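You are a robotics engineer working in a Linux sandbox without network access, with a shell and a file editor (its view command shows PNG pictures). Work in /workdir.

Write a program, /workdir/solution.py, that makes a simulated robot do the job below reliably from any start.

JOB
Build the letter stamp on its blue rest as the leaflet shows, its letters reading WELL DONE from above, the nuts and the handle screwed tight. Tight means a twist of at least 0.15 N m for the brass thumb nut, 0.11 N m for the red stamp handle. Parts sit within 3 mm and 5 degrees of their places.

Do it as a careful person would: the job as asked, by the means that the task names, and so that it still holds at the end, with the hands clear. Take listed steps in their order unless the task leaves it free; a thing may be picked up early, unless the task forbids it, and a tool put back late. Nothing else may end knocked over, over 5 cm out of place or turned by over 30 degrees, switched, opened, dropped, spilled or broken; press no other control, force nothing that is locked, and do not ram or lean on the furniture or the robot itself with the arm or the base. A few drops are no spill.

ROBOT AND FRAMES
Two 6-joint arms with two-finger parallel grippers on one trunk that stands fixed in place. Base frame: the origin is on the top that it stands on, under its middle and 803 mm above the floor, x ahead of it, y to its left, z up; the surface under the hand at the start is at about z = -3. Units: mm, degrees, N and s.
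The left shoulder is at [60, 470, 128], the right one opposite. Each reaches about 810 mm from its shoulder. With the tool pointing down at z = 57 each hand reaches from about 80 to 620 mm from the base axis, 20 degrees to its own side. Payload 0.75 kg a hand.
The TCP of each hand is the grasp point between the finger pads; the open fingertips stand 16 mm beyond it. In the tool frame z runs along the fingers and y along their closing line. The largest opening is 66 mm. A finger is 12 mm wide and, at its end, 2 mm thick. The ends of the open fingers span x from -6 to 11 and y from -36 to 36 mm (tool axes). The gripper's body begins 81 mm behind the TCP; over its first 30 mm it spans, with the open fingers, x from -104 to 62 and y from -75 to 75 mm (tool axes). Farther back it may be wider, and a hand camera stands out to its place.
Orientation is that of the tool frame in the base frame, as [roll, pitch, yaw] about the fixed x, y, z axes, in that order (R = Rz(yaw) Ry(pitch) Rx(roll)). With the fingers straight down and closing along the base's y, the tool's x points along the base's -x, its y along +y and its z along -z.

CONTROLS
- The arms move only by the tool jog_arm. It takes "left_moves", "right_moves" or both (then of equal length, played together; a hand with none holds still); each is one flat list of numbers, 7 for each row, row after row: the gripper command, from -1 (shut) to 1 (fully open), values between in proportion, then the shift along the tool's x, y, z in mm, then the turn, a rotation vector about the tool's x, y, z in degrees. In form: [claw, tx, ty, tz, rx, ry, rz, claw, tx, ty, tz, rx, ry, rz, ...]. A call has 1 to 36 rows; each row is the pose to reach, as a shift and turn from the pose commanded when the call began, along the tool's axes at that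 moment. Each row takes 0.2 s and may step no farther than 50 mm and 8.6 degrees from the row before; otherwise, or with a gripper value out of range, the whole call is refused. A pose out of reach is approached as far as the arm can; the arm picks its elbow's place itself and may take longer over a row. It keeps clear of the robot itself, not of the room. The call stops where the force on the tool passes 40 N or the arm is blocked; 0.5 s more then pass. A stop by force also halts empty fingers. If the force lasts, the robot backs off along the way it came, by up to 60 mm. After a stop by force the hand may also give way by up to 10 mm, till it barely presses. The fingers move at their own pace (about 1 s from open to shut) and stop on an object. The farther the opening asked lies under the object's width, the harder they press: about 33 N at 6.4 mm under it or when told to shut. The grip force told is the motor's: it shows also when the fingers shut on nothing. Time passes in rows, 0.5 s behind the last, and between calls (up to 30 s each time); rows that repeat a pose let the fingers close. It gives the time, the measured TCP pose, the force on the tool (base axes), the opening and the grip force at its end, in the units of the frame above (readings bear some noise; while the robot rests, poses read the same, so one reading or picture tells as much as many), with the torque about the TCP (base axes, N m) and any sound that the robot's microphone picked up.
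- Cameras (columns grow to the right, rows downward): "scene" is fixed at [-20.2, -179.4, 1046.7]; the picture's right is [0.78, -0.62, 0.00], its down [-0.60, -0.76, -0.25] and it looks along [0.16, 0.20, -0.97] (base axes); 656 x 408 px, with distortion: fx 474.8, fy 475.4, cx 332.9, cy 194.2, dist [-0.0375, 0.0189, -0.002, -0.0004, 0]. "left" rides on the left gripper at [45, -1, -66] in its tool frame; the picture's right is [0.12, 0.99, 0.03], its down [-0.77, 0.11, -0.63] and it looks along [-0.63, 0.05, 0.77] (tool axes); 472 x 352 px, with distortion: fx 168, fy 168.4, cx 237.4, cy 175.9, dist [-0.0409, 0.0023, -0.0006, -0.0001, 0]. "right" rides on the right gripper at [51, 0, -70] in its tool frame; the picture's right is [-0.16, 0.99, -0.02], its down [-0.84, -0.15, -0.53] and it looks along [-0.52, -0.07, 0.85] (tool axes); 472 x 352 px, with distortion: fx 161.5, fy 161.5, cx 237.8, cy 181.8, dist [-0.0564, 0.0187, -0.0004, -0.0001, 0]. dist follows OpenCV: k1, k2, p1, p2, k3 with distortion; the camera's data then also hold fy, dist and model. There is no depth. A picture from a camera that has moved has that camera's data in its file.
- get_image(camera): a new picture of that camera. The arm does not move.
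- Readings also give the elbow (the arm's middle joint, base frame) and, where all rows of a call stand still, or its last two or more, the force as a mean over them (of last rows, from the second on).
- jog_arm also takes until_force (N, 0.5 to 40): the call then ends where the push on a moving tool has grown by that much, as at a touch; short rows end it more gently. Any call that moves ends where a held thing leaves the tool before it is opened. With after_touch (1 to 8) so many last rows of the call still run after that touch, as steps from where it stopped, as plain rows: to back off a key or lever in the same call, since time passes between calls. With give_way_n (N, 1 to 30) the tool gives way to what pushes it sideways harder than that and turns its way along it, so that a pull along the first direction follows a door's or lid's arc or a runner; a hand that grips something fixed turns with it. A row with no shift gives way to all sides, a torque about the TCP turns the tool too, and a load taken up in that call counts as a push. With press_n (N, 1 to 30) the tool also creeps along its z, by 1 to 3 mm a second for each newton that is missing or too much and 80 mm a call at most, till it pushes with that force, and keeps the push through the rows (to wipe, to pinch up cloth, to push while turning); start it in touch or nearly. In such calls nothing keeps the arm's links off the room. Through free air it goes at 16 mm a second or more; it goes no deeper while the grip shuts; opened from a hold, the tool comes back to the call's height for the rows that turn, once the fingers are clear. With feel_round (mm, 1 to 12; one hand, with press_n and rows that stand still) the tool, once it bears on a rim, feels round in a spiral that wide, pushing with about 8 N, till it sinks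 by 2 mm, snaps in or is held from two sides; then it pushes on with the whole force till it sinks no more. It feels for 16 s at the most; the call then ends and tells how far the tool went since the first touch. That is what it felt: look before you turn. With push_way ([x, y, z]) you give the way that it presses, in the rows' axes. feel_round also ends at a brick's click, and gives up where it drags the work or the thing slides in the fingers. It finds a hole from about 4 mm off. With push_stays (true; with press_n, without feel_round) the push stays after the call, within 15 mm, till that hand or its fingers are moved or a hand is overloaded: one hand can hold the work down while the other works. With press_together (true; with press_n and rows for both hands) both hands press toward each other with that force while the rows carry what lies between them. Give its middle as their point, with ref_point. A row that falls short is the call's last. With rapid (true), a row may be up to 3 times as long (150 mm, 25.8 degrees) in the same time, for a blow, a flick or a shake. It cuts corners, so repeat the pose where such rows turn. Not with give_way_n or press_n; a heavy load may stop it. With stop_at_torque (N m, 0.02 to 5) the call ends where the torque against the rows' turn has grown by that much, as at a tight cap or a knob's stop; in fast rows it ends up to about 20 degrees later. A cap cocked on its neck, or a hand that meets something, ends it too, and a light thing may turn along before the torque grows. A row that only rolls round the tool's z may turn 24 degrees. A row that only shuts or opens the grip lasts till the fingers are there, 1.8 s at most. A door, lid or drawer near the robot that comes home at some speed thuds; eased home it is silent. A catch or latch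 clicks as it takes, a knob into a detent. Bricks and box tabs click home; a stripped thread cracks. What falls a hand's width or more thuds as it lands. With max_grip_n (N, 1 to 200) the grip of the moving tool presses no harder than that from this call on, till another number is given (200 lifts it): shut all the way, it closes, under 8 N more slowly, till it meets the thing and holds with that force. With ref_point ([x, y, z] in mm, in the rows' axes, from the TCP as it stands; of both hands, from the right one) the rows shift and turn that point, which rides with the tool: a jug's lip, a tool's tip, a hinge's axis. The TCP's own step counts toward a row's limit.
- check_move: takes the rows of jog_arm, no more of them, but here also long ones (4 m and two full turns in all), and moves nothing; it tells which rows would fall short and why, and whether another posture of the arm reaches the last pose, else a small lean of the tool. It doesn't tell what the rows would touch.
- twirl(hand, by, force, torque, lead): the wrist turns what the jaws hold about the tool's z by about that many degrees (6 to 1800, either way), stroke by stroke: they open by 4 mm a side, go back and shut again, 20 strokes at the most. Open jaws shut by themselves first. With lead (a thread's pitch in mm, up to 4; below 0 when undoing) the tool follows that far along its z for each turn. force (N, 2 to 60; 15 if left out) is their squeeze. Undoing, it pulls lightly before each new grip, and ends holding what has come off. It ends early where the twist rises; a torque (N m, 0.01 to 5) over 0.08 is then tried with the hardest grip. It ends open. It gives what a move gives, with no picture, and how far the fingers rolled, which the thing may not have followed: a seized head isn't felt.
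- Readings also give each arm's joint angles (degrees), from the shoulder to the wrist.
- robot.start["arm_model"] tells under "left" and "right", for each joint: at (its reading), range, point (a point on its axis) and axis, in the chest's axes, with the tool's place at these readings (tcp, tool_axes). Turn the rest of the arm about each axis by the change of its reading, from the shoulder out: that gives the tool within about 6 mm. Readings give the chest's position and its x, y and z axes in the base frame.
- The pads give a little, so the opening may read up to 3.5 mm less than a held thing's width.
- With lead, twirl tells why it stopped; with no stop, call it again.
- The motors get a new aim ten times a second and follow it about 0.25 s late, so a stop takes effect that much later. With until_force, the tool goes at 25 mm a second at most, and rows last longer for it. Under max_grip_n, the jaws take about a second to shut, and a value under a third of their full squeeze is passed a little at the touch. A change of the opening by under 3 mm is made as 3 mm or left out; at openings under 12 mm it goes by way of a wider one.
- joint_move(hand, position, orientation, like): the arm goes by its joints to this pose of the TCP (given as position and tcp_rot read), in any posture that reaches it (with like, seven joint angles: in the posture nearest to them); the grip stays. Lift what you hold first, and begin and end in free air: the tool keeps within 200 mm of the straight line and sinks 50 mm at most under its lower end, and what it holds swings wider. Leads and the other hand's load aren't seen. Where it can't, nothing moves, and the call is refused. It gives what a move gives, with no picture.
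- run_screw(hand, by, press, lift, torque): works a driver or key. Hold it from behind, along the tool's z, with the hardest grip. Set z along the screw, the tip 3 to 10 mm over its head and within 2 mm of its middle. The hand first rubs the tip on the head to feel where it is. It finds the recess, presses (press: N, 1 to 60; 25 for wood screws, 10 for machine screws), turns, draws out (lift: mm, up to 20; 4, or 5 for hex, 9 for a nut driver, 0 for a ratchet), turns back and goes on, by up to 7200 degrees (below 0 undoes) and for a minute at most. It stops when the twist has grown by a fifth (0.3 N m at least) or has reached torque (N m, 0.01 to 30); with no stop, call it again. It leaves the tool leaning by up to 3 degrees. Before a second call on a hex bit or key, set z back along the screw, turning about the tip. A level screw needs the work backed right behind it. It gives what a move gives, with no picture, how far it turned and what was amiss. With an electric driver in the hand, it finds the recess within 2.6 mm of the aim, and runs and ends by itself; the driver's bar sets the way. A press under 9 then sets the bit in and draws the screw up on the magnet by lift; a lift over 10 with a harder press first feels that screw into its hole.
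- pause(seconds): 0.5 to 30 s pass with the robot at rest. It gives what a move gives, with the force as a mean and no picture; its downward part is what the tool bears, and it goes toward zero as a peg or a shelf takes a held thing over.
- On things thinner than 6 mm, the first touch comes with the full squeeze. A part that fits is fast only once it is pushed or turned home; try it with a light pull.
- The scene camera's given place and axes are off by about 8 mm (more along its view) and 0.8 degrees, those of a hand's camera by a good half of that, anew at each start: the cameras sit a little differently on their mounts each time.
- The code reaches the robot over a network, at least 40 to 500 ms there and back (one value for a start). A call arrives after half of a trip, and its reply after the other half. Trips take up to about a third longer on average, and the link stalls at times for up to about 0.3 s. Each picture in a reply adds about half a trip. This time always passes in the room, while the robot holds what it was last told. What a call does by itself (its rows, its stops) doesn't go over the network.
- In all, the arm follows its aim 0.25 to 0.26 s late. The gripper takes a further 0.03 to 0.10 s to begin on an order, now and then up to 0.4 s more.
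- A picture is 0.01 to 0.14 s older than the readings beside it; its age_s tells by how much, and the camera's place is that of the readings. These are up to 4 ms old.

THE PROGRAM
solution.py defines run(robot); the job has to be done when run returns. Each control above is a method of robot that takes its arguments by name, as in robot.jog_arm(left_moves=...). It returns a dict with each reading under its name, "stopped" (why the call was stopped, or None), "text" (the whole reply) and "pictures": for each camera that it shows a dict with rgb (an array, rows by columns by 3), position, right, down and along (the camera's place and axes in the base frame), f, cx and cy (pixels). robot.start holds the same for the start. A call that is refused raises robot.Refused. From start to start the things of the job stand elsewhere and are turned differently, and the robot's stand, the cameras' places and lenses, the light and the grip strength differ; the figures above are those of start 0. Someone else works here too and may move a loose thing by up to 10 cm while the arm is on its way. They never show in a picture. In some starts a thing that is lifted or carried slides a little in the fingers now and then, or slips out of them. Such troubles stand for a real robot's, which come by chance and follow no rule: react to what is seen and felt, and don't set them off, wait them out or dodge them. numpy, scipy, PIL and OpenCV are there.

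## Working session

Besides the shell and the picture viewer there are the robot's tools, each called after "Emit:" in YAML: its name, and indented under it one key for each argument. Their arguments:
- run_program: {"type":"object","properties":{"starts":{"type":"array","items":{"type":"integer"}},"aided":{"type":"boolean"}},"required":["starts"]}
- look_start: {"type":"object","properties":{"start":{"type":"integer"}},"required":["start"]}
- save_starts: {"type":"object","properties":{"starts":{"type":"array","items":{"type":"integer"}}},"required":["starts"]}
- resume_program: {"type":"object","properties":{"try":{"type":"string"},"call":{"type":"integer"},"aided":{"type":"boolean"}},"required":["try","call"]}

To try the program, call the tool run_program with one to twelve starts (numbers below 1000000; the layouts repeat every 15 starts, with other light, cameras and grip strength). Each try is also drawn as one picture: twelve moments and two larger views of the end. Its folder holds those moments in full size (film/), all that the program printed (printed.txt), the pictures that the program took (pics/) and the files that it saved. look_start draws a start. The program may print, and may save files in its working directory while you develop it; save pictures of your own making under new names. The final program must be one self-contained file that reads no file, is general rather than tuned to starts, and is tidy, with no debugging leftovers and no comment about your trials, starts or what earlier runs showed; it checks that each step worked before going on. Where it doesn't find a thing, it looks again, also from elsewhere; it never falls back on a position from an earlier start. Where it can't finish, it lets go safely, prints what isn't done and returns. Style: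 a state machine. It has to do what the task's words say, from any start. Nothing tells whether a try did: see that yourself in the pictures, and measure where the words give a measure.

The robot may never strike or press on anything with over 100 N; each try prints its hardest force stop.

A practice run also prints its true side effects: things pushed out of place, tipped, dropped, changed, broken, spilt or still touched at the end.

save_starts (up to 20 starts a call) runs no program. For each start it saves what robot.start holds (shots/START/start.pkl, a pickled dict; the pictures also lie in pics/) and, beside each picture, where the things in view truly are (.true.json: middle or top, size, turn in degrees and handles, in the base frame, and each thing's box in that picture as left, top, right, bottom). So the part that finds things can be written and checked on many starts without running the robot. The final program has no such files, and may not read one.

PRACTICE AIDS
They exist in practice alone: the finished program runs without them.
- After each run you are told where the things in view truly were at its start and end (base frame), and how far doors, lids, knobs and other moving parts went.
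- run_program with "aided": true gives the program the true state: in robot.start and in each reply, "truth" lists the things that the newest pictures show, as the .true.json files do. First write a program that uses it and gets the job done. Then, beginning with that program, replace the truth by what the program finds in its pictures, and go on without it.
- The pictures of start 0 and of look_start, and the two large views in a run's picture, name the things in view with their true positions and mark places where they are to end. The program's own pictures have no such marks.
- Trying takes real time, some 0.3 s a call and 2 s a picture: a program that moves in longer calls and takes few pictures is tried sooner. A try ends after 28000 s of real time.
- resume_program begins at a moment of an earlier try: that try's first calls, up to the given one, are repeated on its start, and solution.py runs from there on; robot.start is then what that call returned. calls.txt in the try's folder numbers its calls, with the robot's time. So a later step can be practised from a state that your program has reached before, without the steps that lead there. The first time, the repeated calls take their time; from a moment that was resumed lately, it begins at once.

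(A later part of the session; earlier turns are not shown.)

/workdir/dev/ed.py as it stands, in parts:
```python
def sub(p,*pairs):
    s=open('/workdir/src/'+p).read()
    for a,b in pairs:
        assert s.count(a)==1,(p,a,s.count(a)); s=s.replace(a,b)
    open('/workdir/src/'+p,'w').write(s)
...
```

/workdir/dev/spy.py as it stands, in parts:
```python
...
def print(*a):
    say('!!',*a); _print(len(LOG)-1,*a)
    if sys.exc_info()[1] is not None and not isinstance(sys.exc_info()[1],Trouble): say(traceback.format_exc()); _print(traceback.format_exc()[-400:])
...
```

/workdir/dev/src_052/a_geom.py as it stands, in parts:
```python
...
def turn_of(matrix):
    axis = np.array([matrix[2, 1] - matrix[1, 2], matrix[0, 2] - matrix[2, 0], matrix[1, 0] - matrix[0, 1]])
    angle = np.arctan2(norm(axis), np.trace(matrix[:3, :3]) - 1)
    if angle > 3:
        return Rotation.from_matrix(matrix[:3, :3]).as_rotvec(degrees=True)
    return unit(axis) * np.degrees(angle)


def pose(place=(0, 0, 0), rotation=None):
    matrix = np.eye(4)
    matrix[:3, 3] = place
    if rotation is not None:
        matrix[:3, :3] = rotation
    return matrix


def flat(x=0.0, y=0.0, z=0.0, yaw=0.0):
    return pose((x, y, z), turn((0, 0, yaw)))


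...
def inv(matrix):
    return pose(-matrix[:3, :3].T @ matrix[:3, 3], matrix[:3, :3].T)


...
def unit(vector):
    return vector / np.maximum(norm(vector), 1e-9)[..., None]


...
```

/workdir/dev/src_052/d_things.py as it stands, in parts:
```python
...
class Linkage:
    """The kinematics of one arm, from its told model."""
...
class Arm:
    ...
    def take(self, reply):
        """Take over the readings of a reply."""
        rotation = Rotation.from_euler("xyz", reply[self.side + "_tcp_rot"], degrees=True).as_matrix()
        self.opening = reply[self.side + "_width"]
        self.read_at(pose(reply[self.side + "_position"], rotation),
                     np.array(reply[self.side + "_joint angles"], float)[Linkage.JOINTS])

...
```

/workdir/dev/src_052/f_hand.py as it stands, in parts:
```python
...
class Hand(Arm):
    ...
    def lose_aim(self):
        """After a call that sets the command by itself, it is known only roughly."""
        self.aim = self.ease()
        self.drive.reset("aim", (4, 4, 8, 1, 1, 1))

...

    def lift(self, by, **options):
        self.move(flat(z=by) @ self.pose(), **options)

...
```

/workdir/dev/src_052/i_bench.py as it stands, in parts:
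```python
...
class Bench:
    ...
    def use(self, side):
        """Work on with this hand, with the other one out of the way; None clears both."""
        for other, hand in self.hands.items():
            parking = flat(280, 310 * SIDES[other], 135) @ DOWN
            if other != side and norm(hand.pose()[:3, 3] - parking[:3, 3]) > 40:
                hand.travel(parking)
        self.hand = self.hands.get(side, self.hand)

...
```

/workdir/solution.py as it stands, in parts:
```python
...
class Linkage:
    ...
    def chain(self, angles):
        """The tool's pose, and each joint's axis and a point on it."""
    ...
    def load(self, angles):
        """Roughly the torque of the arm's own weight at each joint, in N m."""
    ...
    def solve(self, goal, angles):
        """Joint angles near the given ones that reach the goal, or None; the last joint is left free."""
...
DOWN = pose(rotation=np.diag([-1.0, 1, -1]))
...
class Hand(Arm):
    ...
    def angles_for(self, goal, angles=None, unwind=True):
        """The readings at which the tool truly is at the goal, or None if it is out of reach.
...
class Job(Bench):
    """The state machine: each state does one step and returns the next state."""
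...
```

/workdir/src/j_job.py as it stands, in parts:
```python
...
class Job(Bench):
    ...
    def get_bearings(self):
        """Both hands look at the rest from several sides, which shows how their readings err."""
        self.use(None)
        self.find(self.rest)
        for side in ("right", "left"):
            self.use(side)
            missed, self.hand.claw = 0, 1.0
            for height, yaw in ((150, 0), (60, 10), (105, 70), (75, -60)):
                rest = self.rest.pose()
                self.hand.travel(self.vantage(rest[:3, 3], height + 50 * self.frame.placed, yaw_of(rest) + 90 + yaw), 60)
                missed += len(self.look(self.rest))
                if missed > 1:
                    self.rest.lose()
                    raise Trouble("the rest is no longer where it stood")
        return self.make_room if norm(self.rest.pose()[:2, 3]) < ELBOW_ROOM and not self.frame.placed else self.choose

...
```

```bash
cd /workdir && cat src/d_things.py src/c_belief.py
```

```text
class Table:
    known = True

    def __init__(self, belief):
        self.belief = belief
        belief.reset(self, [4.0])

    def pose(self):
        return flat(z=self.belief[self][0] - 4.0)


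class Fingers:
    """A hand's fingers as a thing to be seen."""

    name, shaky, slack = "fingers", 1.0, 0.0

    def __init__(self, hand):
        self.hand, self.pose, self.shape = hand, hand.pose, finger_shape(hand.opening)

    def stir(self):
        """An earlier look may have misled about how the camera sits on the hand."""
        self.hand.belief.loosen((self.hand.side, "mount"), (2.0, 2.0, 4.0, 0.3, 0.3, 0.3))

    @staticmethod
    def scale():
        return 1.0

    size = scale


class Stack:
    """The frame with the plate on it, seen as one thing: their edges are easily taken for each other."""

    name, shaky, slack, shape, letter = "stack", 3.0, 0.4, stack_shape(), None

    def __init__(self, frame, plate):
        self.pose, self.size, self.stir, self.members = frame.pose, frame.size, frame.stir, (frame, plate)
        self.colour, self.rim = plate.colour, plate.skin


class Linkage:
    """The kinematics of one arm, from its told model."""

    JOINTS = [0, 1, 3, 4, 5, 6]

    def __init__(self, model, chest):
        self.at, self.range, points, axes = (np.array(model[key], float)[self.JOINTS]
                                             for key in ("at", "range", "point", "axis"))
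        self.points, self.axes = points + chest, unit(axes)
        self.tool = pose(np.add(model["tcp"], chest), Rotation.from_matrix(np.transpose(model["tool_axes"])).as_matrix())

    def chain(self, angles):
        """The tool's pose, and each joint's axis and a point on it."""
        rotation, shift, axes, points = np.eye(3), np.zeros(3), [], []
        for axis, point, angle in zip(self.axes, self.points, angles - self.at):
            axes.append(rotation @ axis)
            points.append(rotation @ point + shift)
            rotation = rotation @ turn(axis * angle)
            shift = points[-1] - rotation @ point
        return pose(shift, rotation) @ self.tool, np.array(axes), np.array(points)

    def slope(self, angles):
        """The tool's pose, and its shift and turn for a degree of each joint."""
        tool, axes, points = self.chain(angles)
        return tool, np.vstack([np.radians(np.cross(axes, tool[:3, 3] - points).T), axes.T])

    def load(self, angles):
        """Roughly the torque of the arm's own weight at each joint, in N m."""
        tool, axes, points = self.chain(angles)
        torques = np.zeros(6)
        for joint, end in ((1, points[2]), (2, points[4]), (4, tool[:3, 3])):
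            lever = (points[joint] + end) / 2 - points[:joint + 1]
            torques[:joint + 1] += 0.0075 * (lever[:, 0] * axes[:joint + 1, 1] - lever[:, 1] * axes[:joint + 1, 0])
        return torques

    def solve(self, goal, angles):
        """Joint angles near the given ones that reach the goal, or None; the last joint is left free."""
        weights = np.array([1, 1, 1, 4, 4, 4.0])
        for _ in range(60):
            tool, slope = self.slope(angles)
            miss = np.r_[goal[:3, 3] - tool[:3, 3], turn_of(goal @ inv(tool))] * weights
            if norm(miss) < 0.003:
                return angles
            slope = slope * weights[:, None]
            step = np.linalg.solve(slope.T @ slope + 0.01 * np.eye(6), slope.T @ miss)
            angles = angles + step * min(1, 20 / abs(step).max())
            angles[:5] = np.clip(angles[:5], *self.range[:5].T)
        return None


class Arm:
    """Where a hand and its camera truly are: the readings, corrected by the believed errors."""

    PLAY = (0.25, 0.25, 0.25, 0.1, 0.1, 0.1)
    known = True

    def __init__(self, belief, side, start):
        self.belief, self.side = belief, side
        self.linkage = Linkage(start["arm_model"][side], np.round(start["chest position"]))
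        belief.reset((side, "joints"), (0.9, 0.9, 0.9, 2.4, 1.5, 2.2))
        belief.reset((side, "sag"), (0.001, 0.15, 0.2, 0.4, 0.4, 0.001))
        belief.reset((side, "stand"), (3.0, 3.0, 2.5, 0.5, 0.5, 0.3))
        belief.reset((side, "mount"), (3.0, 3.0, 8.0, 0.4, 0.4, 0.4))
        belief.reset((side, "play"), self.PLAY)
        self.read = None
        self.take(start)
        self.mount = inv(self.read) @ Picture(start["pictures"][side]).told

    def take(self, reply):
        """Take over the readings of a reply."""
        rotation = Rotation.from_euler("xyz", reply[self.side + "_tcp_rot"], degrees=True).as_matrix()
        self.opening = reply[self.side + "_width"]
        self.read_at(pose(reply[self.side + "_position"], rotation),
                     np.array(reply[self.side + "_joint angles"], float)[Linkage.JOINTS])

    def read_at(self, tool, angles):
        """Take over a reading of the tool's pose, which is finer than that of the angles."""
        if self.read is not None:
            travel = norm(six_of(inv(self.read) @ tool) * (1, 1, 1, 2, 2, 2))
            self.belief.fade((self.side, "play"), self.PLAY, np.exp(-travel / 60))
        solved = self.linkage.solve(tool, angles)
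        self.read, self.angles = tool, angles if solved is None or abs(solved - angles).max() > 1 else solved
        self.load = self.linkage.load(self.angles)

    def pose(self, angles=None):
        angles, load = (self.angles, self.load) if angles is None else (angles, self.linkage.load(angles))
        joints, sag, stand, play = (self.belief[self.side, key] for key in ("joints", "sag", "stand", "play"))
        shoulder = pose(self.linkage.points[0])
        return shoulder @ nudge(stand) @ inv(shoulder) @ self.linkage.chain(angles + joints + sag * load)[0] @ nudge(play)

    def camera(self):
        return self.pose() @ self.mount @ nudge(self.belief[self.side, "mount"])


# ------------------------------------------------------------------ belief

class Belief:
    """One Gaussian over all that is only roughly known: the arms' errors, the cameras'
    mounts, the parts' common scale and each thing's pose. Entries are kept by key."""

    def __init__(self):
        self.mean, self.cov, self.slots = np.zeros(0), np.zeros((0, 0)), {}
        self.asked = set()

    def __getitem__(self, key):
        self.asked.add(key)
        return self.mean[self.slots[key]]

    def reset(self, key, spread):
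        """Start the entry afresh: zero, give or take the spread."""
        if key not in self.slots:
            self.slots[key] = len(self.mean) + np.arange(len(spread))
            self.mean = np.pad(self.mean, (0, len(spread)))
            self.cov = np.pad(self.cov, (0, len(spread)))
        self.fade(key, spread, 0.0)

    def fade(self, key, spread, kept):
        """Forget all but a share of what was learnt about the entry."""
        slot = self.slots[key]
        self.mean[slot] *= kept
        self.cov[slot] *= kept
        self.cov[:, slot] *= kept
        self.loosen(key, np.multiply(spread, np.sqrt(1 - kept ** 2)))

    def loosen(self, key, spread):
        slot = self.slots[key]
        self.cov[slot, slot] += np.square(spread)

    def slope(self, function):
        """The function's value and its derivative by the entries that it reads."""
        self.asked = set()
        value = function()
        slope = np.zeros((len(value), len(self.mean)))
        for i in np.concatenate([self.slots[key] for key in self.asked]):
            self.mean[i] += 0.01
            slope[:, i] = (function() - value) / 0.01
            self.mean[i] -= 0.01
        return value, slope

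    def learn(self, function, weight, pull, floor):
        """Take in that the function's value is about zero (an iterated Kalman step).

        weight and pull are the measurement's normal equations, floor its least error.
        """
        before = self.mean.copy()
        for _ in range(4):
            value, slope = self.slope(function)
            spread = slope @ self.cov @ slope.T + np.diag(np.square(floor))
            gain = self.cov @ slope.T @ np.linalg.inv(np.eye(len(value)) + weight @ spread)
            after = before + gain @ (pull - weight @ (value + slope @ (before - self.mean)))
            change, self.mean = abs(after - self.mean).max(), after
            if change < 0.5:
                break
        self.cov = self.cov - gain @ weight @ slope @ self.cov
        self.cov = (self.cov + self.cov.T) / 2
```

```bash
cd /workdir && cat > /tmp/a92.py <<'E'
import pickle, numpy as np, sys
np.set_printoptions(suppress=True, precision=2, linewidth=200)
exec(open('solution.py').read())
st=pickle.load(open('shots/92/start.pkl','rb'))
for k,v in st.items():
    if k not in('pictures','text','arm_model'): print(k,v)
print(st['arm_model']['right'])
class R: start=st
j=Job(R)
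h=j.hands['right']
print(h.angles, h.pose(), h.linkage.range)
g=flat(280,-310,135)@DOWN
print(h.angles_for(g))
print(h.angles_for(h.pose()))
print(h.linkage.solve(h.read,h.angles))
print(h.linkage.chain(h.angles)[0], h.read)
E
OMP_NUM_THREADS=1 python /tmp/a92.py; cat src/a_geom.py | head -90
```

```text
stopped None
clock 0.0
left_position [314.7, 328.4, 334.5]
left_tcp_rot [179.5, -0.8, 180.0]
left_ft_force [-0.1, -0.2, 0.3]
left_moment [-0.05, 0.0, 0.0]
left_width 65.9
left_grasp_force 0.0
left_joint angles [29.1, -9.0, 0.0, 79.4, 0.0, 110.5, 29.0]
left_elbow [71.0, 464.1, 433.8]
right_position [288.7, 13.0, 208.0]
right_tcp_rot [-179.3, -0.4, -179.8]
right_ft_force [0.5, -0.5, -0.2]
right_moment [-0.04, 0.04, -0.02]
right_width 65.9
right_grasp_force 0.1
right_joint angles [64.6, 52.3, 0.0, 9.2, 0.1, 119.4, 64.5]
right_elbow [177.1, -222.9, 263.8]
chest position [0.1, 0.0, 127.7]
chest axes [[1.0, 0.0, 0.0], [0.0, 1.0, 0.0], [0.0, 0.0, 1.0]]
{'at': [64.64, 52.29, 0.0, 9.19, 0.09, 119.36, 64.47], 'range': [[-175.0, 175.0], [-104.0, 70.0], [0.0, 0.0], [2.0, 178.0], [-175.0, 175.0], [-105.0, 126.0], [-175.0, 175.0]], 'point': [[60.0, -470.0, -48.0], [60.0, -470.0, 0.0], [60.0, -470.0, 0.0], [177.2, -222.6, 136.4], [252.5, -63.8, 231.9], [290.1, 15.6, 279.7], [289.3, 14.2, 175.0]], 'axis': [[0.0, 0.0, 1.0], [-0.9036, 0.4283, 0.0], [0.0, 0.0, 0.0], [-0.9036, 0.4283, 0.0], [0.3763, 0.794, 0.4775], [-0.904, 0.4276, 0.0014], [-0.0075, -0.0127, -0.9999]], 'slides': [False, False, False, False, False, False, False], 'tcp': [288.7, 13.0, 80.0], 'tool_axes': [[-1.0, -0.003, 0.0067], [-0.0031, 0.9999, -0.0127], [-0.0067, -0.0127, -0.9999]]}
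[ 64.63  52.53   8.7    0.12 119.59  64.45] [[ -1.    -0.    -0.01 288.7 ]
 [ -0.     1.    -0.01  13.  ]
 [  0.01  -0.01  -1.   208.  ]
 [  0.     0.     0.     1.  ]] [[-175.  175.]
 [-104.   70.]
 [   2.  178.]
 [-175.  175.]
 [-105.  126.]
 [-175.  175.]]
None
[ 64.63  52.53   8.7    0.12 119.59  64.45]
[ 64.63  52.53   8.7    0.12 119.59  64.45]
[[ -1.    -0.    -0.01 288.7 ]
 [ -0.     1.    -0.01  13.  ]
 [  0.01  -0.01  -1.   208.  ]
 [  0.     0.     0.     1.  ]] [[ -1.    -0.    -0.01 288.7 ]
 [ -0.     1.    -0.01  13.  ]
 [  0.01  -0.01  -1.   208.  ]
 [  0.     0.     0.     1.  ]]
import itertools

import cv2
import numpy as np
from scipy import ndimage
from scipy.spatial import ConvexHull
from scipy.spatial.transform import Rotation


# ---------------------------------------------------------------- geometry

def turn(vector):
    """Rotation matrix of a rotation vector in degrees."""
    return cv2.Rodrigues(np.radians(np.asarray(vector, float)))[0]


def turn_of(matrix):
    axis = np.array([matrix[2, 1] - matrix[1, 2], matrix[0, 2] - matrix[2, 0], matrix[1, 0] - matrix[0, 1]])
    angle = np.arctan2(norm(axis), np.trace(matrix[:3, :3]) - 1)
    if angle > 3:
        return Rotation.from_matrix(matrix[:3, :3]).as_rotvec(degrees=True)
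    return unit(axis) * np.degrees(angle)


def pose(place=(0, 0, 0), rotation=None):
    matrix = np.eye(4)
    matrix[:3, 3] = place
    if rotation is not None:
        matrix[:3, :3] = rotation
    return matrix


def flat(x=0.0, y=0.0, z=0.0, yaw=0.0):
    return pose((x, y, z), turn((0, 0, yaw)))


def leaning(angle):
    """The pose that tips z toward x."""
    return pose(rotation=turn((0, angle, 0)))


def nudge(six):
    """The pose for a shift (mm) and a rotation vector (degrees)."""
    return pose(six[:3], turn(six[3:6]))


def six_of(matrix):
    return np.r_[matrix[:3, 3], turn_of(matrix)]


def inv(matrix):
    return pose(-matrix[:3, :3].T @ matrix[:3, 3], matrix[:3, :3].T)


def apply(matrix, points):
    return np.asarray(points, float) @ matrix[:3, :3].T + matrix[:3, 3]


def yaw_of(matrix):
    return np.degrees(np.arctan2(matrix[1, 0], matrix[0, 0]))


def tilt_of(matrix):
    return np.degrees(np.arccos(np.clip(matrix[2, 2], -1, 1)))


def wrap(angle, period=360.0):
    return (angle + period / 2) % period - period / 2


def norm(vector):
    return np.linalg.norm(vector, axis=-1)


def unit(vector):
    return vector / np.maximum(norm(vector), 1e-9)[..., None]


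class Picture:
    """One camera image with its lens; points are given in the camera's axes."""

    def __init__(self, data):
        self.rgb = np.asarray(data["rgb"], np.float32)
        self.height, self.width = self.rgb.shape[:2]
        self.focal = np.array([data["f"], data.get("fy", data["f"])], float)
        self.centre = np.array([data["cx"], data["cy"]], float)
        self.dist = np.array(data.get("dist", np.zeros(5)), float)
        axes = np.array([data["right"], data["down"], data["along"]], float).T
        self.told = pose(data["position"], Rotation.from_matrix(axes).as_matrix())
        smooth = cv2.blur(self.rgb, (3, 1))
```

```bash
cd /workdir && cat >> /tmp/a92.py <<'E'
L=h.linkage
angles=h.angles; goal=g
weights = np.array([1, 1, 1, 4, 4, 4.0])
for _ in range(25):
    tool, slope = L.slope(angles)
    miss = np.r_[goal[:3, 3] - tool[:3, 3], turn_of(goal @ inv(tool))] * weights
    print(angles, miss)
    slope = slope * weights[:, None]
    step = np.linalg.solve(slope.T @ slope + 0.01 * np.eye(6), slope.T @ miss)
    angles = angles + step * min(1, 20 / abs(step).max())
    angles[:5] = np.clip(angles[:5], *L.range[:5].T)
E
OMP_NUM_THREADS=1 python /tmp/a92.py | tail -25
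```

```text
[ 64.63  52.53   8.7    0.12 119.59  64.45] [  -8.7  -323.    -73.      2.8    -1.6    -0.81]
[ 64.33  62.36   2.     0.12 126.    64.17] [  -8.41 -315.95  -12.82   37.17  -18.19   -0.74]
[ 63.92  70.     2.     0.05 126.    63.75] [ -11.13 -312.36   57.52   64.57  -31.69   -0.64]
[ 63.54  70.     2.    -0.09 126.    63.32] [ -14.55 -310.67   57.52   64.56  -31.71   -0.59]
[ 63.17  70.     2.    -0.23 126.    62.88] [ -17.96 -308.95   57.52   64.57  -31.7    -0.62]
[ 62.81  70.     2.    -0.39 126.    62.41] [ -21.36 -307.22   57.51   64.59  -31.67   -0.75]
[ 62.44  70.     2.    -0.57 126.    61.91] [ -24.75 -305.45   57.51   64.64  -31.6    -0.98]
[ 62.08  70.     2.    -0.75 126.    61.38] [ -28.14 -303.65   57.5    64.71  -31.51   -1.31]
[ 61.73  70.     2.    -0.96 126.    60.81] [ -31.52 -301.83   57.5    64.81  -31.38   -1.75]
[ 61.37  70.     2.    -1.18 126.    60.22] [ -34.91 -299.97   57.49   64.93  -31.22   -2.3 ]
[ 61.03  70.     2.    -1.42 126.    59.59] [ -38.31 -298.07   57.47   65.09  -31.03   -2.98]
[ 60.68  70.     2.    -1.69 126.    58.91] [ -41.71 -296.13   57.45   65.28  -30.79   -3.8 ]
[ 60.34  70.     2.    -1.97 126.    58.2 ] [ -45.13 -294.16   57.43   65.51  -30.51   -4.75]
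[ 60.    70.     2.    -2.28 126.    57.44] [ -48.57 -292.13   57.4    65.79  -30.18   -5.86]
[ 59.66  70.     2.    -2.62 126.    56.63] [ -52.03 -290.06   57.36   66.12  -29.81   -7.13]
[ 59.33  70.     2.    -2.99 126.    55.76] [ -55.52 -287.93   57.31   66.5   -29.4    -8.57]
[ 59.    70.     2.    -3.39 126.    54.84] [ -59.05 -285.75   57.25   66.95  -28.92  -10.21]
[ 58.67  70.     2.    -3.82 126.    53.85] [ -62.62 -283.49   57.18   67.46  -28.4   -12.04]
[ 58.35  70.     2.    -4.29 126.    52.79] [ -66.23 -281.17   57.09   68.06  -27.82  -14.09]
[ 58.02  70.     2.    -4.8  126.    51.66] [ -69.9  -278.77   56.98   68.75  -27.18  -16.37]
[ 57.71  70.     2.    -5.36 126.    50.45] [ -73.64 -276.28   56.85   69.53  -26.49  -18.89]
[ 57.39  70.     2.    -5.96 126.    49.14] [ -77.44 -273.7    56.69   70.43  -25.73  -21.69]
[ 57.07  70.     2.    -6.61 126.    47.75] [ -81.32 -271.01   56.5    71.46  -24.92  -24.78]
[ 56.76  70.     2.    -7.32 126.    46.25] [ -85.29 -268.21   56.27   72.63  -24.04  -28.17]
[ 56.45  70.     2.    -8.09 126.    44.64] [ -89.35 -265.29   55.99   73.96  -23.11  -31.9 ]
```

Emit:
save_starts:
  starts: [2000,2001,2002,2003,2004,2005,2006,2007,2008,2009,2010,2011,2012,2013,2014,2015,2016,2017,2018,2019]

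```text
shots/2000: start.pkl, pics/000_scene.true.json, pics/000_right.true.json, pics/000_left.true.json
shots/2001: start.pkl, pics/000_scene.true.json, pics/000_right.true.json, pics/000_left.true.json
shots/2002: start.pkl, pics/000_scene.true.json, pics/000_right.true.json, pics/000_left.true.json
shots/2003: start.pkl, pics/000_scene.true.json, pics/000_right.true.json, pics/000_left.true.json
shots/2004: start.pkl, pics/000_scene.true.json, pics/000_right.true.json, pics/000_left.true.json
shots/2005: start.pkl, pics/000_scene.true.json, pics/000_right.true.json, pics/000_left.true.json
shots/2006: start.pkl, pics/000_scene.true.json, pics/000_right.true.json, pics/000_left.true.json
shots/2007: start.pkl, pics/000_scene.true.json, pics/000_right.true.json, pics/000_left.true.json
shots/2008: start.pkl, pics/000_scene.true.json, pics/000_right.true.json, pics/000_left.true.json
shots/2009: start.pkl, pics/000_scene.true.json, pics/000_right.true.json, pics/000_left.true.json
shots/2010: start.pkl, pics/000_scene.true.json, pics/000_right.true.json, pics/000_left.true.json
shots/2011: start.pkl, pics/000_scene.true.json, pics/000_right.true.json, pics/000_left.true.json
shots/2012: start.pkl, pics/000_scene.true.json, pics/000_right.true.json, pics/000_left.true.json
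shots/2013: start.pkl, pics/000_scene.true.json, pics/000_right.true.json, pics/000_left.true.json
shots/2014: start.pkl, pics/000_scene.true.json, pics/000_right.true.json, pics/000_left.true.json
shots/2015: start.pkl, pics/000_scene.true.json, pics/000_right.true.json, pics/000_left.true.json
shots/2016: start.pkl, pics/000_scene.true.json, pics/000_right.true.json, pics/000_left.true.json
shots/2017: start.pkl, pics/000_scene.true.json, pics/000_right.true.json, pics/000_left.true.json
shots/2018: start.pkl, pics/000_scene.true.json, pics/000_right.true.json, pics/000_left.true.json
shots/2019: start.pkl, pics/000_scene.true.json, pics/000_right.true.json, pics/000_left.true.json
```

```bash
cd /workdir && cat > /tmp/sts.py <<'E'
import pickle, glob, numpy as np
for s in sorted(int(p.split('/')[1]) for p in glob.glob('shots/*/start.pkl')):
    st=pickle.load(open('shots/%d/start.pkl'%s,'rb'))
    print(s,s%15,st['left_position'],st['left_joint angles'][3],st['right_position'],st['right_joint angles'][1:4:2],st['right_joint angles'][5])
E
python /tmp/sts.py
```

```text
0 0 [284.2, 210.2, 306.0] 75.8 [287.7, -17.9, 232.1] [36.6, 34.2] 110.3
1 1 [352.8, 415.3, 263.3] 95.4 [287.4, -28.5, 207.2] [30.7, 49.5] 100.8
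2 2 [306.0, 372.9, 248.6] 104.2 [395.1, -470.5, 202.8] [-3.8, 99.3] 85.4
3 3 [304.9, 373.8, 280.3] 97.9 [395.1, -469.2, 202.7] [-3.8, 99.3] 85.4
4 4 [231.8, 348.4, 239.3] 114.2 [395.4, -470.9, 203.1] [-3.8, 99.3] 85.4
5 5 [337.2, 247.3, 269.3] 81.7 [351.1, -33.8, 206.4] [41.4, 30.6] 109.1
6 6 [272.7, 225.6, 324.4] 75.3 [350.1, -40.8, 204.9] [37.9, 37.3] 105.7
7 7 [319.8, 342.3, 282.7] 92.5 [394.7, -470.7, 202.6] [-3.8, 99.3] 85.5
8 8 [312.0, 335.8, 266.6] 96.9 [395.3, -469.5, 203.1] [-3.8, 99.2] 85.4
9 9 [313.7, 277.5, 332.7] 74.1 [351.9, -25.2, 209.0] [48.1, 17.3] 115.7
10 10 [249.5, 336.0, 248.4] 109.4 [395.4, -468.7, 202.7] [-3.8, 99.3] 85.4
11 11 [318.6, 343.2, 325.4] 82.4 [395.2, -468.8, 202.8] [-3.8, 99.3] 85.4
12 12 [419.5, 353.9, 211.7] 88.1 [344.1, -76.3, 209.4] [27.7, 54.0] 99.3
13 13 [392.0, 322.7, 202.5] 93.1 [350.0, -43.1, 201.0] [36.9, 39.9] 104.3
14 14 [299.3, 292.2, 316.6] 82.9 [288.8, -11.3, 227.3] [38.9, 31.0] 111.2
15 0 [282.6, 212.8, 295.3] 79.2 [347.5, -58.7, 207.5] [32.4, 46.5] 102.1
16 1 [400.4, 402.1, 237.1] 90.4 [288.8, 13.0, 207.5] [50.1, 13.8] 117.0
17 2 [291.7, 300.1, 297.8] 89.5 [395.0, -470.6, 203.0] [-3.8, 99.3] 85.4
18 3 [284.1, 405.8, 336.5] 89.1 [288.6, -6.5, 207.9] [37.9, 36.7] 106.5
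19 4 [268.8, 320.0, 226.4] 109.7 [289.3, 5.8, 200.8] [42.1, 30.6] 108.3
92 2 [314.7, 328.4, 334.5] 79.4 [288.7, 13.0, 208.0] [52.3, 9.2] 119.4
2000 5 [338.9, 244.7, 254.2] 84.3 [287.7, -15.4, 206.5] [34.8, 42.5] 103.9
2001 6 [363.3, 265.6, 226.2] 88.2 [350.2, -41.1, 204.6] [37.8, 37.6] 105.6
2002 7 [314.8, 434.8, 333.5] 86.0 [395.0, -470.8, 202.7] [-3.8, 99.3] 85.5
2003 8 [291.9, 384.2, 254.3] 105.8 [395.3, -469.2, 203.2] [-3.8, 99.3] 85.4
2004 9 [352.8, 292.8, 232.9] 92.3 [347.9, -54.8, 209.3] [33.7, 43.9] 103.5
2005 10 [310.7, 345.2, 241.7] 102.9 [395.2, -468.6, 202.8] [-3.8, 99.3] 85.4
2006 11 [370.0, 402.6, 233.2] 97.5 [395.1, -469.0, 202.7] [-3.8, 99.3] 85.4
2007 12 [283.9, 211.5, 320.0] 72.3 [344.5, -74.4, 209.4] [28.1, 53.3] 99.5
2008 13 [372.0, 265.2, 226.6] 86.3 [342.0, -84.9, 202.0] [25.3, 59.4] 96.3
2009 14 [331.1, 254.5, 255.8] 86.8 [349.1, -50.6, 205.2] [34.8, 42.7] 103.5
2010 0 [311.4, 279.1, 264.0] 91.7 [288.2, -9.3, 207.5] [36.7, 39.1] 105.3
2011 1 [385.9, 396.4, 247.4] 91.2 [288.6, -8.5, 207.2] [37.0, 38.6] 105.5
2012 2 [314.0, 448.9, 330.5] 87.1 [289.2, 7.9, 208.1] [44.9, 23.8] 112.3
2013 3 [304.7, 351.6, 335.6] 82.9 [288.8, -0.3, 207.8] [40.4, 32.2] 108.5
2014 4 [348.1, 376.8, 289.6] 88.5 [395.5, -470.8, 202.9] [-3.8, 99.2] 85.4
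2015 5 [389.3, 358.3, 249.5] 87.8 [281.7, -60.2, 240.1] [23.9, 54.2] 103.0
2016 6 [347.9, 230.1, 205.9] 89.7 [349.8, -43.9, 204.4] [36.8, 39.4] 104.8
2017 7 [313.3, 406.5, 301.2] 93.4 [288.4, 2.5, 201.3] [40.8, 32.8] 107.6
2018 8 [353.8, 420.5, 289.1] 89.5 [395.0, -469.4, 202.9] [-3.8, 99.3] 85.4
2019 9 [293.4, 197.9, 301.0] 73.3 [345.6, -68.0, 209.2] [29.8, 50.5] 100.7
```

```bash
cd /workdir && cat dev/build.py dev/stop2.py dev/spy.py; python - <<'E'
exec(open('/workdir/dev/ed.py').read())
sub('d_things.py',
('''    JOINTS = [0, 1, 3, 4, 5, 6]
''','''    JOINTS = [0, 1, 3, 4, 5, 6]
    ELBOW_STRAIGHT = 12.0
'''),
('''        self.points, self.axes = points + chest, unit(axes)
''','''        self.points, self.axes, self.range[2, 0] = points + chest, unit(axes), self.ELBOW_STRAIGHT
'''))
E
cat > dev/xl.py <<'E'

def run(robot):
    job = Job(robot)
    for h in job.hands.values(): print(h.angles.round(1), h.read[:3,3].round(1))
    try:
        job.use(None)
    except Exception as e:
        print('EXC', e)
    for h in job.hands.values(): print(h.angles.round(1), h.read[:3,3].round(1)); print(h.reply['text'][:900])
E
python dev/build.py xl; OMP_NUM_THREADS=1 python /tmp/a92.py | tail -36 | head -20
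```

```text
import sys,glob
s=''.join(open(f).read() for f in sorted(glob.glob('/workdir/src/[a-z]_*.py')))
if sys.argv[1:]: s=s.replace('        self.count, self.support = edges.trust.sum()','        self.weights = weights\n        self.count, self.support = edges.trust.sum()')
for f in sys.argv[1:]:
    if ':' in f: s+='\nRESUME=%r\n'%glob.glob('/workdir/runs/%s*/state%s.pkl'%tuple(f.split(':')))[0]
    else: s+='\n\n'+open('/workdir/dev/'+f+'.py').read()
open('/workdir/solution.py','w').write(s); compile(s,'s','exec'); print(len(s.splitlines()),'lines')
_rec=Job.recover
def recover(j):
    if sum(p.troubles for p in j.parts)>=5: raise KeyboardInterrupt('too many troubles')
    return _rec(j)
Job.recover=recover
import pickle,traceback,time as _time
np.set_printoptions(suppress=True,precision=1,linewidth=200)
WALL=[0,0];LOG=[];TXT=[''];J=[None];TRUTH=[[]]
def say(*a): TXT.append(' '.join(str(x) for x in a))
def add(*a): TXT[-1]+=' '+' '.join(str(x) for x in a)
def fm(v,p=1): return '('+' '.join('%.*f'%(p,x) for x in v)+')'
class Spy:
    def __init__(s,robot): s.r=robot; s.start=robot.start; s.Refused=robot.Refused; LOG.append(('start',{},robot.start))
    def __getattr__(s,n):
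        def f(**k):
            t=_time.time(); r=getattr(s.r,n)(**k); q=dict(r); WALL[n=='get_image']+=_time.time()-t
            if n!='get_image': q.pop('pictures',0)
            else:
                q['pictures']={c:dict(p,rgb=cv2.imencode('.png',np.asarray(p['rgb'],np.uint8))[1]) for c,p in r['pictures'].items()}; TRUTH[0]=r.get('truth',[])
            LOG.append((n,k,q))
            x={a[:30]:str(r[a])[:80] for a in r if not a.startswith(('stopped in','stops so','left_','right_','chest','clock','text','pictures','truth')) and 'joints allow' not in a and r[a]}
            if x: say('   #',len(LOG)-1,x)
            return r
        return f
def wrapm(cls,name,after=None,before=None):
    old=getattr(cls,name)
    def new(s,*a,**k):
        if before: before(s,*a,**k)
        r=old(s,*a,**k)
        if after: after(s,r,*a,**k)
        return r
    new.__name__=name; setattr(cls,name,new)
FITS=[]
def _fit(f,r,view,thing):
    if f.count and (thing.name!='fingers' or f.support<.6 or f.surprise>3): add('%s:%d/%.2f/%.1f'%(thing.name[-1] if 'letter' in thing.name else thing.name[:2],f.count,f.support,f.surprise)+('m%.1f'%f.marks if f.marks<.6 else ''))
    if f.count: FITS.append((len(LOG)-1,thing.name,np.float16(f.edges.pixels),np.float16(f.weights/f.edges.trust)))
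wrapm(Fit,'__init__',_fit)
def _look(j,r,*p):
    o=j.part
    if r: add('MISSING',[x.name for x in r])
    if o.carrier is j.hand: add('hand',fm(six_of(inv(j.hand.pose()@DOWN)@o.pose())[:3]),'%.1f'%tilt_of(inv(j.hand.pose()@DOWN)@o.pose()))
    if o.known and o.base and o.base.known and norm(o.off_place())<60: add('off',fm(o.off_place()))
    if j.plate.placed and j.frame in p: add('fz',fm(j.belief[j.frame][2:5]))
wrapm(Bench,'look',_look,lambda j,*p:say(' look',len(LOG)))
wrapm(Hand,'move',lambda h,r,*g,**k:say('  go',len(LOG)-1,h.side[0],fm(h.pose()[:3,3],0),'err',fm(h.pose()[:3,3]-g[-1][:3,3]),'%.1f'%norm(turn_of(inv(g[-1])@h.pose())),'F',fm(h.reply[h.side+'_ft_force'],0),'j7 %.0f'%h.angles[5]))
for _n in('twist','swing','wind'): wrapm(Hand,_n,lambda h,r,by,*a,**k:say('  twist',len(LOG)-1,'%.0f'%by,'j7 %.1f'%h.angles[5],'M %.2f lag %.1f'%(h.torque(),six_of(inv(h.read)@h.aim)[5]),'w',h.opening,'F',fm(h.reply[h.side+'_ft_force'],0),fm(h.pose()[:3,3]-J[0].part.target()[:3,3])))
wrapm(Hand,'open_to',lambda h,r,w,**k:say('  claw',len(LOG)-1,'%.0f'%w,h.opening,h.reply[h.side+'_grasp_force']))
wrapm(Bench,'guesses',lambda j,r,p,*a,**k:add('| guess',*['%.2f@%d,%d'%(g[0],*g[1][:2,3]) for g in r[:3]]))
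wrapm(Bench,'find',lambda j,r,p:say('FOUND',p.name,fm(p.pose()[:3,3]),'%.0f'%yaw_of(p.pose()),'tilt %.0f'%tilt_of(p.pose())),lambda j,p:say('FIND',p.name))
for _n in('get_bearings','grasp','carry','seat','screw','tighten','push_home','make_room','centre','check_letters','check_stamp','release','recover','finish','give_up','set_down'):
    if hasattr(Job,_n): wrapm(Job,_n,None,lambda j,_n=_n:say(_n.upper(),j.part.name,'t=%.0f'%(j.hand or j.hands['left']).reply['clock'],'s=%.3f'%j.part.scale()))
wrapm(Job,'is_fast',lambda j,r:j.part.torque and say('  is_fast',r))
_print=print
def print(*a):
    say('!!',*a); _print(len(LOG)-1,*a)
    if sys.exc_info()[1] is not None and not isinstance(sys.exc_info()[1],Trouble): say(traceback.format_exc()); _print(traceback.format_exc()[-400:])
RESUME=None; FIRST='choose'
class Pk(pickle.Pickler):
    def persistent_id(s,o):
        if isinstance(o,Spy): return 'robot'
        if isinstance(o,View): return 'none'
        if isinstance(o,type) and o.__module__==Job.__module__: return o.__name__
def _snap(j):
    if SNAP: Pk(open(SNAP+'/state%d.pkl'%(len(LOG)-1),'wb')).dump(j); say('SNAP',len(LOG)-1)
SNAP='.'; wrapm(Job,'choose',None,_snap)
def begin(spy):
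    if RESUME:
        class Un(pickle.Unpickler):
            def persistent_load(s,n): return spy if n=='robot' else None if n=='none' else globals()[n]
        J[0]=Un(open(RESUME,'rb')).load(); LOG.extend([('skip',{},{})]*int(RESUME.split('state')[-1][:-4]))
        fresh=Rest(Belief()); J[0].stack=Stack(J[0].frame,J[0].plate)
        for b in J[0].blocks: b.shape=block_shape(b.letter)
        for p in J[0].parts:
            for k,v in fresh.__dict__.items(): p.__dict__.setdefault(k,v)
        J[0].run(getattr(J[0],FIRST))
    else: J[0]=Job(spy); J[0].run(J[0].get_bearings)
def run(robot):
    t0=_time.time()
    try: begin(Spy(robot))
    except BaseException: say(traceback.format_exc()); _print(traceback.format_exc()[-500:])
    finally:
        _print('calls',len(LOG),'pics',sum(x[0]=='get_image' for x in LOG),fm(WALL,0),'real %.0f cpu %.0f'%(_time.time()-t0,_time.process_time()))
        pickle.dump(LOG,open('log.pkl','wb')); pickle.dump(EV,open('trace.pkl','wb')); pickle.dump(FITS,open('fits.pkl','wb')); open('say.txt','w').write('\n'.join(TXT)+'\n')
wrapm(Job,'choose_grip',lambda j,g:say('  grip yaw %.0f lean %.0f cramped %.0f'%(yaw_of(g@DOWN),tilt_of(g@DOWN),0)))

EV=[]; _depth=[0]
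def _idx(p):
    j=J[0]; return p.side if isinstance(p,Hand) else 'table' if p is j.table else j.parts.index(j.plate if p is j.stack else p)
def _hook(cls,name,ev,quiet=False):
    old=getattr(cls,name)
    def new(s,*a,**k):
        if not _depth[0] and J[0]: EV.append(ev(s,*a,**k))
        _depth[0]+=quiet
        try: return old(s,*a,**k)
        finally: _depth[0]-=quiet
    new.__name__=name; setattr(cls,name,new)
import sys
_hook(Arm,'take',lambda h,r:('take',h.side,len(LOG)-1))
_hook(Bench,'look',lambda j,*p:('look',j.hand.side,len(LOG),[_idx(x) for x in p],_idx(j.part),[x.carrier is not None for x in j.parts],sys._getframe(2).f_code.co_name+'<'+sys._getframe(3).f_code.co_name),True)
_hook(Part,'put',lambda p,c,seat,off,sp:('put',_idx(p),_idx(c),seat,off,sp))
_hook(Part,'put_in_place',lambda p:('place',_idx(p),p.rise),True)
_hook(Job,'jostle',lambda j,*a:('jostle',_idx(j.part),*a),True)
_hook(Fit,'accept',lambda f:('found',_idx(f.thing),f.placed))
_COL=[]
def _col(v,r,*a):
    _COL.append(r)
    if len(_COL)==3:
        a,b=norm(_COL[1]-_COL[0]),norm(_COL[2]-_COL[0]); ok=np.isfinite(a+b); say('  tug n',ok.sum(),'free %.2f fast %.2f'%(a[ok].mean(),b[ok].mean())); _COL.clear()
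wrapm(View,'colours',_col)
1936 lines
 [-175.  175.]]
[ 36.01 -13.31 122.57   0.03  70.77  35.96]
[ 64.6  52.3   9.2   0.1 119.4  64.5]
[ 64.63  50.02  13.77   0.12 117.03  64.44]
[[ -1.    -0.    -0.01 288.95]
 [ -0.     1.    -0.01  12.73]
 [  0.01  -0.01  -1.   207.86]
 [  0.     0.     0.     1.  ]] [[ -1.    -0.    -0.01 288.7 ]
 [ -0.     1.    -0.01  13.  ]
 [  0.01  -0.01  -1.   208.  ]
 [  0.     0.     0.     1.  ]]
[ 64.6  52.3   9.2   0.1 119.4  64.5] [  -8.95 -322.73  -72.86    3.11   -1.67   -0.44]
[ 64.28  62.14  12.     0.1  126.    64.2 ] [  -2.4  -302.14   24.88   72.4   -35.14   -0.37]
[ 63.74  51.95  32.    -0.14 116.81  63.54] [  -1.92 -288.6    24.07   74.68  -36.18   -0.51]
[ 62.91  41.18  52.    -0.44 106.29  62.65] [   2.14 -262.47   25.3    70.08  -33.84   -0.68]
[61.11 29.42 72.   -0.97 95.38 60.89] [   6.54 -219.71   25.48   60.71  -28.97   -0.94]
[57.8  16.28 92.   -1.67 84.35 57.83] [  11.25 -160.56   24.6    46.28  -21.19   -1.12]
[ 51.43   0.74 112.    -2.3   73.83  51.94] [ 16.08 -83.31  21.99  25.99  -9.28  -0.88]
[ 39.25 -14.73 125.87  -1.48  68.45  39.78] [13.57 -2.46  9.5   3.19  4.98  0.13]
[ 35.88 -13.43 122.68   0.08  70.69  35.77] [-0.04  0.53 -0.04 -0.36  0.2  -0.2 ]
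```

Emit:
run_program:
  starts: [92,16]
  aided: true

```text
start 92: the program ran to its end; ended at 5 s after 1 calls; force stops 0; side effects: none; picture: runs/055_start92/film.png
truly, at the start (base frame, mm): blue stamp rest middle [155.0, -11.0, 9.0], turned -80.0 degrees; white letter frame middle [108.0, -255.0, 33.0], turned 86.0 degrees; red letter block middle [132.0, 178.0, 19.0], turned -93.0 degrees; yellow letter block middle [82.0, 289.0, 19.0], turned 89.0 degrees; green letter block middle [86.0, 139.0, 19.0], turned -4.0 degrees; green letter block middle [131.0, 216.0, 19.0], turned -94.0 degrees; blue letter block middle [129.0, 291.0, 19.0], turned 92.0 degrees; orange letter block middle [130.0, 253.0, 19.0], turned -83.0 degrees; purple letter block middle [84.0, 214.0, 19.0], turned -87.0 degrees; yellow letter block middle [133.0, 141.0, 19.0], turned 179.0 degrees; brown back plate middle [194.0, -262.0, 23.0], turned 82.0 degrees; brass thumb nut middle [52.0, -195.0, 12.0], turned -77.0 degrees; brass thumb nut middle [46.0, -321.0, 12.0], turned 143.0 degrees; red stamp handle middle [48.0, -251.0, 26.0], turned 4.0 degrees; letter stamp leaflet middle [543.0, 44.0, 129.0], turned -80.0 degrees; pink letter block middle [85.0, 177.0, 19.0], turned -88.0 degrees
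truly, at the end (base frame, mm): blue stamp rest middle [155.0, -11.0, 9.0], turned -80.0 degrees; white letter frame middle [108.0, -255.0, 33.0], turned 86.0 degrees; red letter block middle [132.0, 178.0, 19.0], turned -93.0 degrees; yellow letter block middle [82.0, 289.0, 19.0], turned 89.0 degrees; green letter block middle [86.0, 139.0, 19.0], turned -4.0 degrees; green letter block middle [131.0, 216.0, 19.0], turned -94.0 degrees; blue letter block middle [129.0, 291.0, 19.0], turned 92.0 degrees; orange letter block middle [130.0, 253.0, 19.0], turned -83.0 degrees; purple letter block middle [84.0, 214.0, 19.0], turned -87.0 degrees; yellow letter block middle [133.0, 141.0, 19.0], turned 179.0 degrees; brown back plate middle [194.0, -262.0, 23.0], turned 82.0 degrees; brass thumb nut middle [52.0, -195.0, 12.0], turned -77.0 degrees; brass thumb nut middle [46.0, -321.0, 12.0], turned 143.0 degrees; red stamp handle middle [48.0, -251.0, 26.0], turned 4.0 degrees; letter stamp leaflet middle [543.0, 44.0, 129.0], turned -80.0 degrees; blank white sheet middle [273.0, 325.0, -2.0], its own corners [[187.0, 420.0, 1.0], [212.0, 212.0, 2.0], [359.0, 229.0, -2.0], [334.0, 438.0, -2.0]], 100% lying open
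[6.460e+01 5.230e+01 9.200e+00 1.000e-01 1.194e+02 6.450e+01] [288.7  13.  208. ]
[ 29.1  -9.   79.4  -0.  110.6  29. ] [314.7 328.4 334.5]
EXC stopped in row 17 (right hand): the arm was blocked; the commanded pose is now the measured one
[6.170e+01 5.510e+01 4.400e+00 1.000e-01 1.245e+02 6.190e+01] [308.2  -7.7 203.6]
clock: 4.7
left_position: [314.9, 328.7, 334.5]
left_tcp_rot: [179.5, -0.7, 180.0]
left_ft_force: [0.0, 0.8, -0.4]
left_moment: [-0.08, -0.04, -0.02]
left_width: 65.9
left_grasp_force: 0.0
left_joint angles: [29.1, -9.0, 0.0, 79.4, -0.1, 110.5, 29.0]
left_elbow: [71.0, 464.1, 433.8]
right_position: [308.2, -7.7, 203.6]
right_tcp_rot: [-176.4, -2.0, 179.8]
right_ft_force: [-2.9, -4.0, -4.0]
right_moment: [-0.1, 0.08, -0.03]
right_width: 65.9
right_grasp_force: 0.0
right_joint angles: [61.7, 55.1, 0.0, 4.4, 0.1, 124.5, 61.9]
right_elbow: [193.0, -223.0, 251.2]
right joints allow a turn about the tool's z of: [110.0, -230.0]
chest position: [0.1, 0.0, 127.7]
chest axes: [[1.0, 0.0, 0.0], [0.0, 1.0, 0.0], [0.0, 0.0, 1.0]]
stops so far: 1
stopped in row 17 (right hand): the arm was blocked; the commanded pose is now the measured one
[ 29.1  -9.   79.4  -0.  110.6  29. ] [314.7 328.4 334.5]
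clock: 0.0
left_position: [314.7, 328.4, 334.5]
left_tcp_rot: [179.5, -0.8, 180.0]
left_ft_force: [-0.1, -0.2, 0.3]
left_moment: [-0.05, 0.0, 0.0]
left_width: 65.9
left_grasp_force: 0.0
left_joint angles: [29.1, -9.0, 0.0, 79.4, 0.0, 110.5, 29.0]
left_elbow: [71.0, 464.1, 433.8]
right_position: [288.7, 13.0, 208.0]
right_tcp_rot: [-179.3, -0.4, -179.8]
right_ft_force: [0.5, -0.5, -0.2]
right_moment: [-0.04, 0.04, -0.02]
right_width: 65.9
right_grasp_force: 0.1
right_joint angles: [64.6, 52.3, 0.0, 9.2, 0.1, 119.4, 64.5]
right_elbow: [177.1, -222.9, 263.8]
chest position: [0.1, 0.0, 127.7]
chest axes: [[1.0, 0.0, 0.0], [0.0, 1.0, 0.0], [0.0, 0.0, 1.0]]

start 16: the program ran to its end; ended at 7 s after 2 calls; force stops 0; side effects: none; picture: runs/055_start16/film.png
truly, at the start (base frame, mm): blue stamp rest middle [217.0, -26.0, 7.0], turned -96.0 degrees; white letter frame middle [77.0, -248.0, 33.0], turned 101.0 degrees; red letter block middle [88.0, 172.0, 18.0], turned 8.0 degrees; yellow letter block middle [85.0, 210.0, 18.0], turned 95.0 degrees; green letter block middle [37.0, 206.0, 18.0], turned 95.0 degrees; green letter block middle [82.0, 249.0, 18.0], turned -173.0 degrees; blue letter block middle [78.0, 288.0, 18.0], turned 95.0 degrees; orange letter block middle [30.0, 283.0, 18.0], turned 95.0 degrees; purple letter block middle [92.0, 133.0, 18.0], turned 179.0 degrees; yellow letter block middle [43.0, 129.0, 18.0], turned 178.0 degrees; brown back plate middle [156.0, -233.0, 22.0], turned 101.0 degrees; brass thumb nut middle [5.0, -203.0, 10.0], turned 5.0 degrees; brass thumb nut middle [27.0, -317.0, 10.0], turned 67.0 degrees; red stamp handle middle [21.0, -272.0, 25.0], turned 81.0 degrees; red ink pad lid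 middle [446.0, 346.0, 9.0], turned to -0.0 degrees (shut 0.0, open 178.0); red ink pad middle [446.0, 345.0, 2.0], turned -86.0 degrees
truly, at the end (base frame, mm): blue stamp rest middle [217.0, -26.0, 7.0], turned -96.0 degrees; white letter frame middle [77.0, -248.0, 33.0], turned 101.0 degrees; red letter block middle [88.0, 172.0, 18.0], turned 8.0 degrees; yellow letter block middle [85.0, 210.0, 18.0], turned 95.0 degrees; green letter block middle [37.0, 206.0, 18.0], turned 95.0 degrees; green letter block middle [82.0, 249.0, 18.0], turned -173.0 degrees; blue letter block middle [78.0, 288.0, 18.0], turned 95.0 degrees; orange letter block middle [30.0, 283.0, 18.0], turned 95.0 degrees; purple letter block middle [92.0, 133.0, 18.0], turned 179.0 degrees; yellow letter block middle [43.0, 129.0, 18.0], turned 178.0 degrees; brown back plate middle [156.0, -233.0, 22.0], turned 101.0 degrees; brass thumb nut middle [5.0, -203.0, 10.0], turned 5.0 degrees; brass thumb nut middle [27.0, -317.0, 10.0], turned 67.0 degrees; red stamp handle middle [21.0, -272.0, 25.0], turned 81.0 degrees; blank white sheet middle [283.0, 326.0, -3.0], its own corners [[197.0, 421.0, -1.0], [222.0, 213.0, 0.0], [369.0, 231.0, -3.0], [344.0, 439.0, -3.0]], 100% lying open; stamped sheet middle [347.0, -344.0, -3.0], its own corners [[244.0, -243.0, -1.0], [250.0, -456.0, -3.0], [454.0, -448.0, 0.0], [443.0, -233.0, -3.0]], 100% lying open
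truly, parts that move: red ink pad lid turns from 0 (shut) to 178 (open) degrees: -0 at the start, -0 to -0 on the way, -0 at the end
[6.460e+01 5.020e+01 1.360e+01 1.000e-01 1.172e+02 6.450e+01] [288.8  13.  207.5]
[11.3 -1.8 90.5  0.1 92.2 11.2] [400.4 402.1 237.1]
[ 3.590e+01 -1.330e+01  1.229e+02 -1.000e-01  7.050e+01  3.570e+01] [ 279.9 -310.9  133.5]
clock: 4.1
left_position: [400.7, 402.3, 237.1]
left_tcp_rot: [-180.0, -0.7, -180.0]
left_ft_force: [-0.4, 0.3, 0.0]
left_moment: [0.05, 0.11, 0.04]
left_width: 66.0
left_grasp_force: 0.1
left_joint angles: [11.2, -1.8, 0.0, 90.4, 0.1, 92.2, 11.2]
left_elbow: [108.9, 460.0, 429.9]
right_position: [279.9, -310.9, 133.5]
right_tcp_rot: [-179.9, 0.0, -179.8]
right_ft_force: [2.7, 2.3, 0.3]
right_moment: [0.01, 0.06, -0.06]
right_width: 66.0
right_grasp_force: 0.1
right_joint angles: [35.9, -13.3, 0.0, 122.8, 0.0, 70.6, 35.7]
right_elbow: [50.9, -476.0, 434.1]
right joints allow a turn about the tool's z of: [140.0, -210.0]
chest position: [-0.1, -0.1, 128.1]
chest axes: [[1.0, 0.0, 0.0], [0.0, 1.0, 0.0], [0.0, 0.0, 1.0]]
[ 3.590e+01 -1.330e+01  1.226e+02 -1.000e-01  7.080e+01  3.590e+01] [280.3 311.1 134.7]
clock: 7.2
left_position: [280.3, 311.1, 134.7]
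left_tcp_rot: [179.9, 0.0, -179.9]
left_ft_force: [2.6, -1.9, 1.2]
left_moment: [0.1, 0.06, -0.02]
left_width: 66.0
left_grasp_force: 0.1
left_joint angles: [35.8, -13.4, 0.0, 122.7, 0.0, 70.8, 35.9]
left_elbow: [51.1, 477.0, 434.0]
right_position: [279.8, -311.1, 133.4]
right_tcp_rot: [-179.9, 0.0, -179.8]
right_ft_force: [2.7, 1.9, 1.1]
right_moment: [-0.03, 0.1, -0.01]
right_width: 66.0
right_grasp_force: 0.0
right_joint angles: [35.9, -13.3, 0.0, 122.8, 0.0, 70.6, 35.7]
right_elbow: [50.9, -476.0, 434.1]
left joints allow a turn about the tool's z of: [210.0, -140.0]
chest position: [-0.1, -0.1, 128.1]
chest axes: [[1.0, 0.0, 0.0], [0.0, 1.0, 0.0], [0.0, 0.0, 1.0]]
```

```bash
cd /workdir && python - <<'E'
exec(open('/workdir/dev/ed.py').read())
sub('f_hand.py',
('''    def lift(self, by, **options):
''','''    def bend_elbow(self):
        """A stretched arm is drawn in by its joints, since a jog may bend its elbow the wrong way."""
        if self.angles[2] < Linkage.ELBOW_STRAIGHT + 10:
            bent = self.angles + (0, -20, 36, 0, -16, 0)
            tool = self.linkage.chain(bent)[0]
            orientation = Rotation.from_matrix(tool[:3, :3]).as_euler("xyz", degrees=True)
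            self.reply = self.robot.joint_move(hand=self.side, position=tool[:3, 3].tolist(),
                                               orientation=orientation.tolist(), like=np.insert(bent, 2, 0).tolist())
            self.take(self.reply)
            self.lose_aim()

    def lift(self, by, **options):
'''))
sub('j_job.py',
('''readings err."""
        self.use(None)
''','''readings err."""
        for hand in self.hands.values():
            hand.bend_elbow()
        self.use(None)
'''))
E
cat > dev/xl.py <<'E'

def run(robot):
    np.set_printoptions(suppress=True)
    job = Job(robot)
    for h in job.hands.values(): h.bend_elbow()
    for h in job.hands.values(): print(h.angles.round(1), h.read[:3,3].round(1), h.reply['stopped'], h.reply['clock'])
    try:
        job.use(None)
    except Exception as e:
        print('EXC', e)
    for h in job.hands.values(): print(h.angles.round(1), h.read[:3,3].round(1))
E
python dev/build.py xl
```

```text
1951 lines
```

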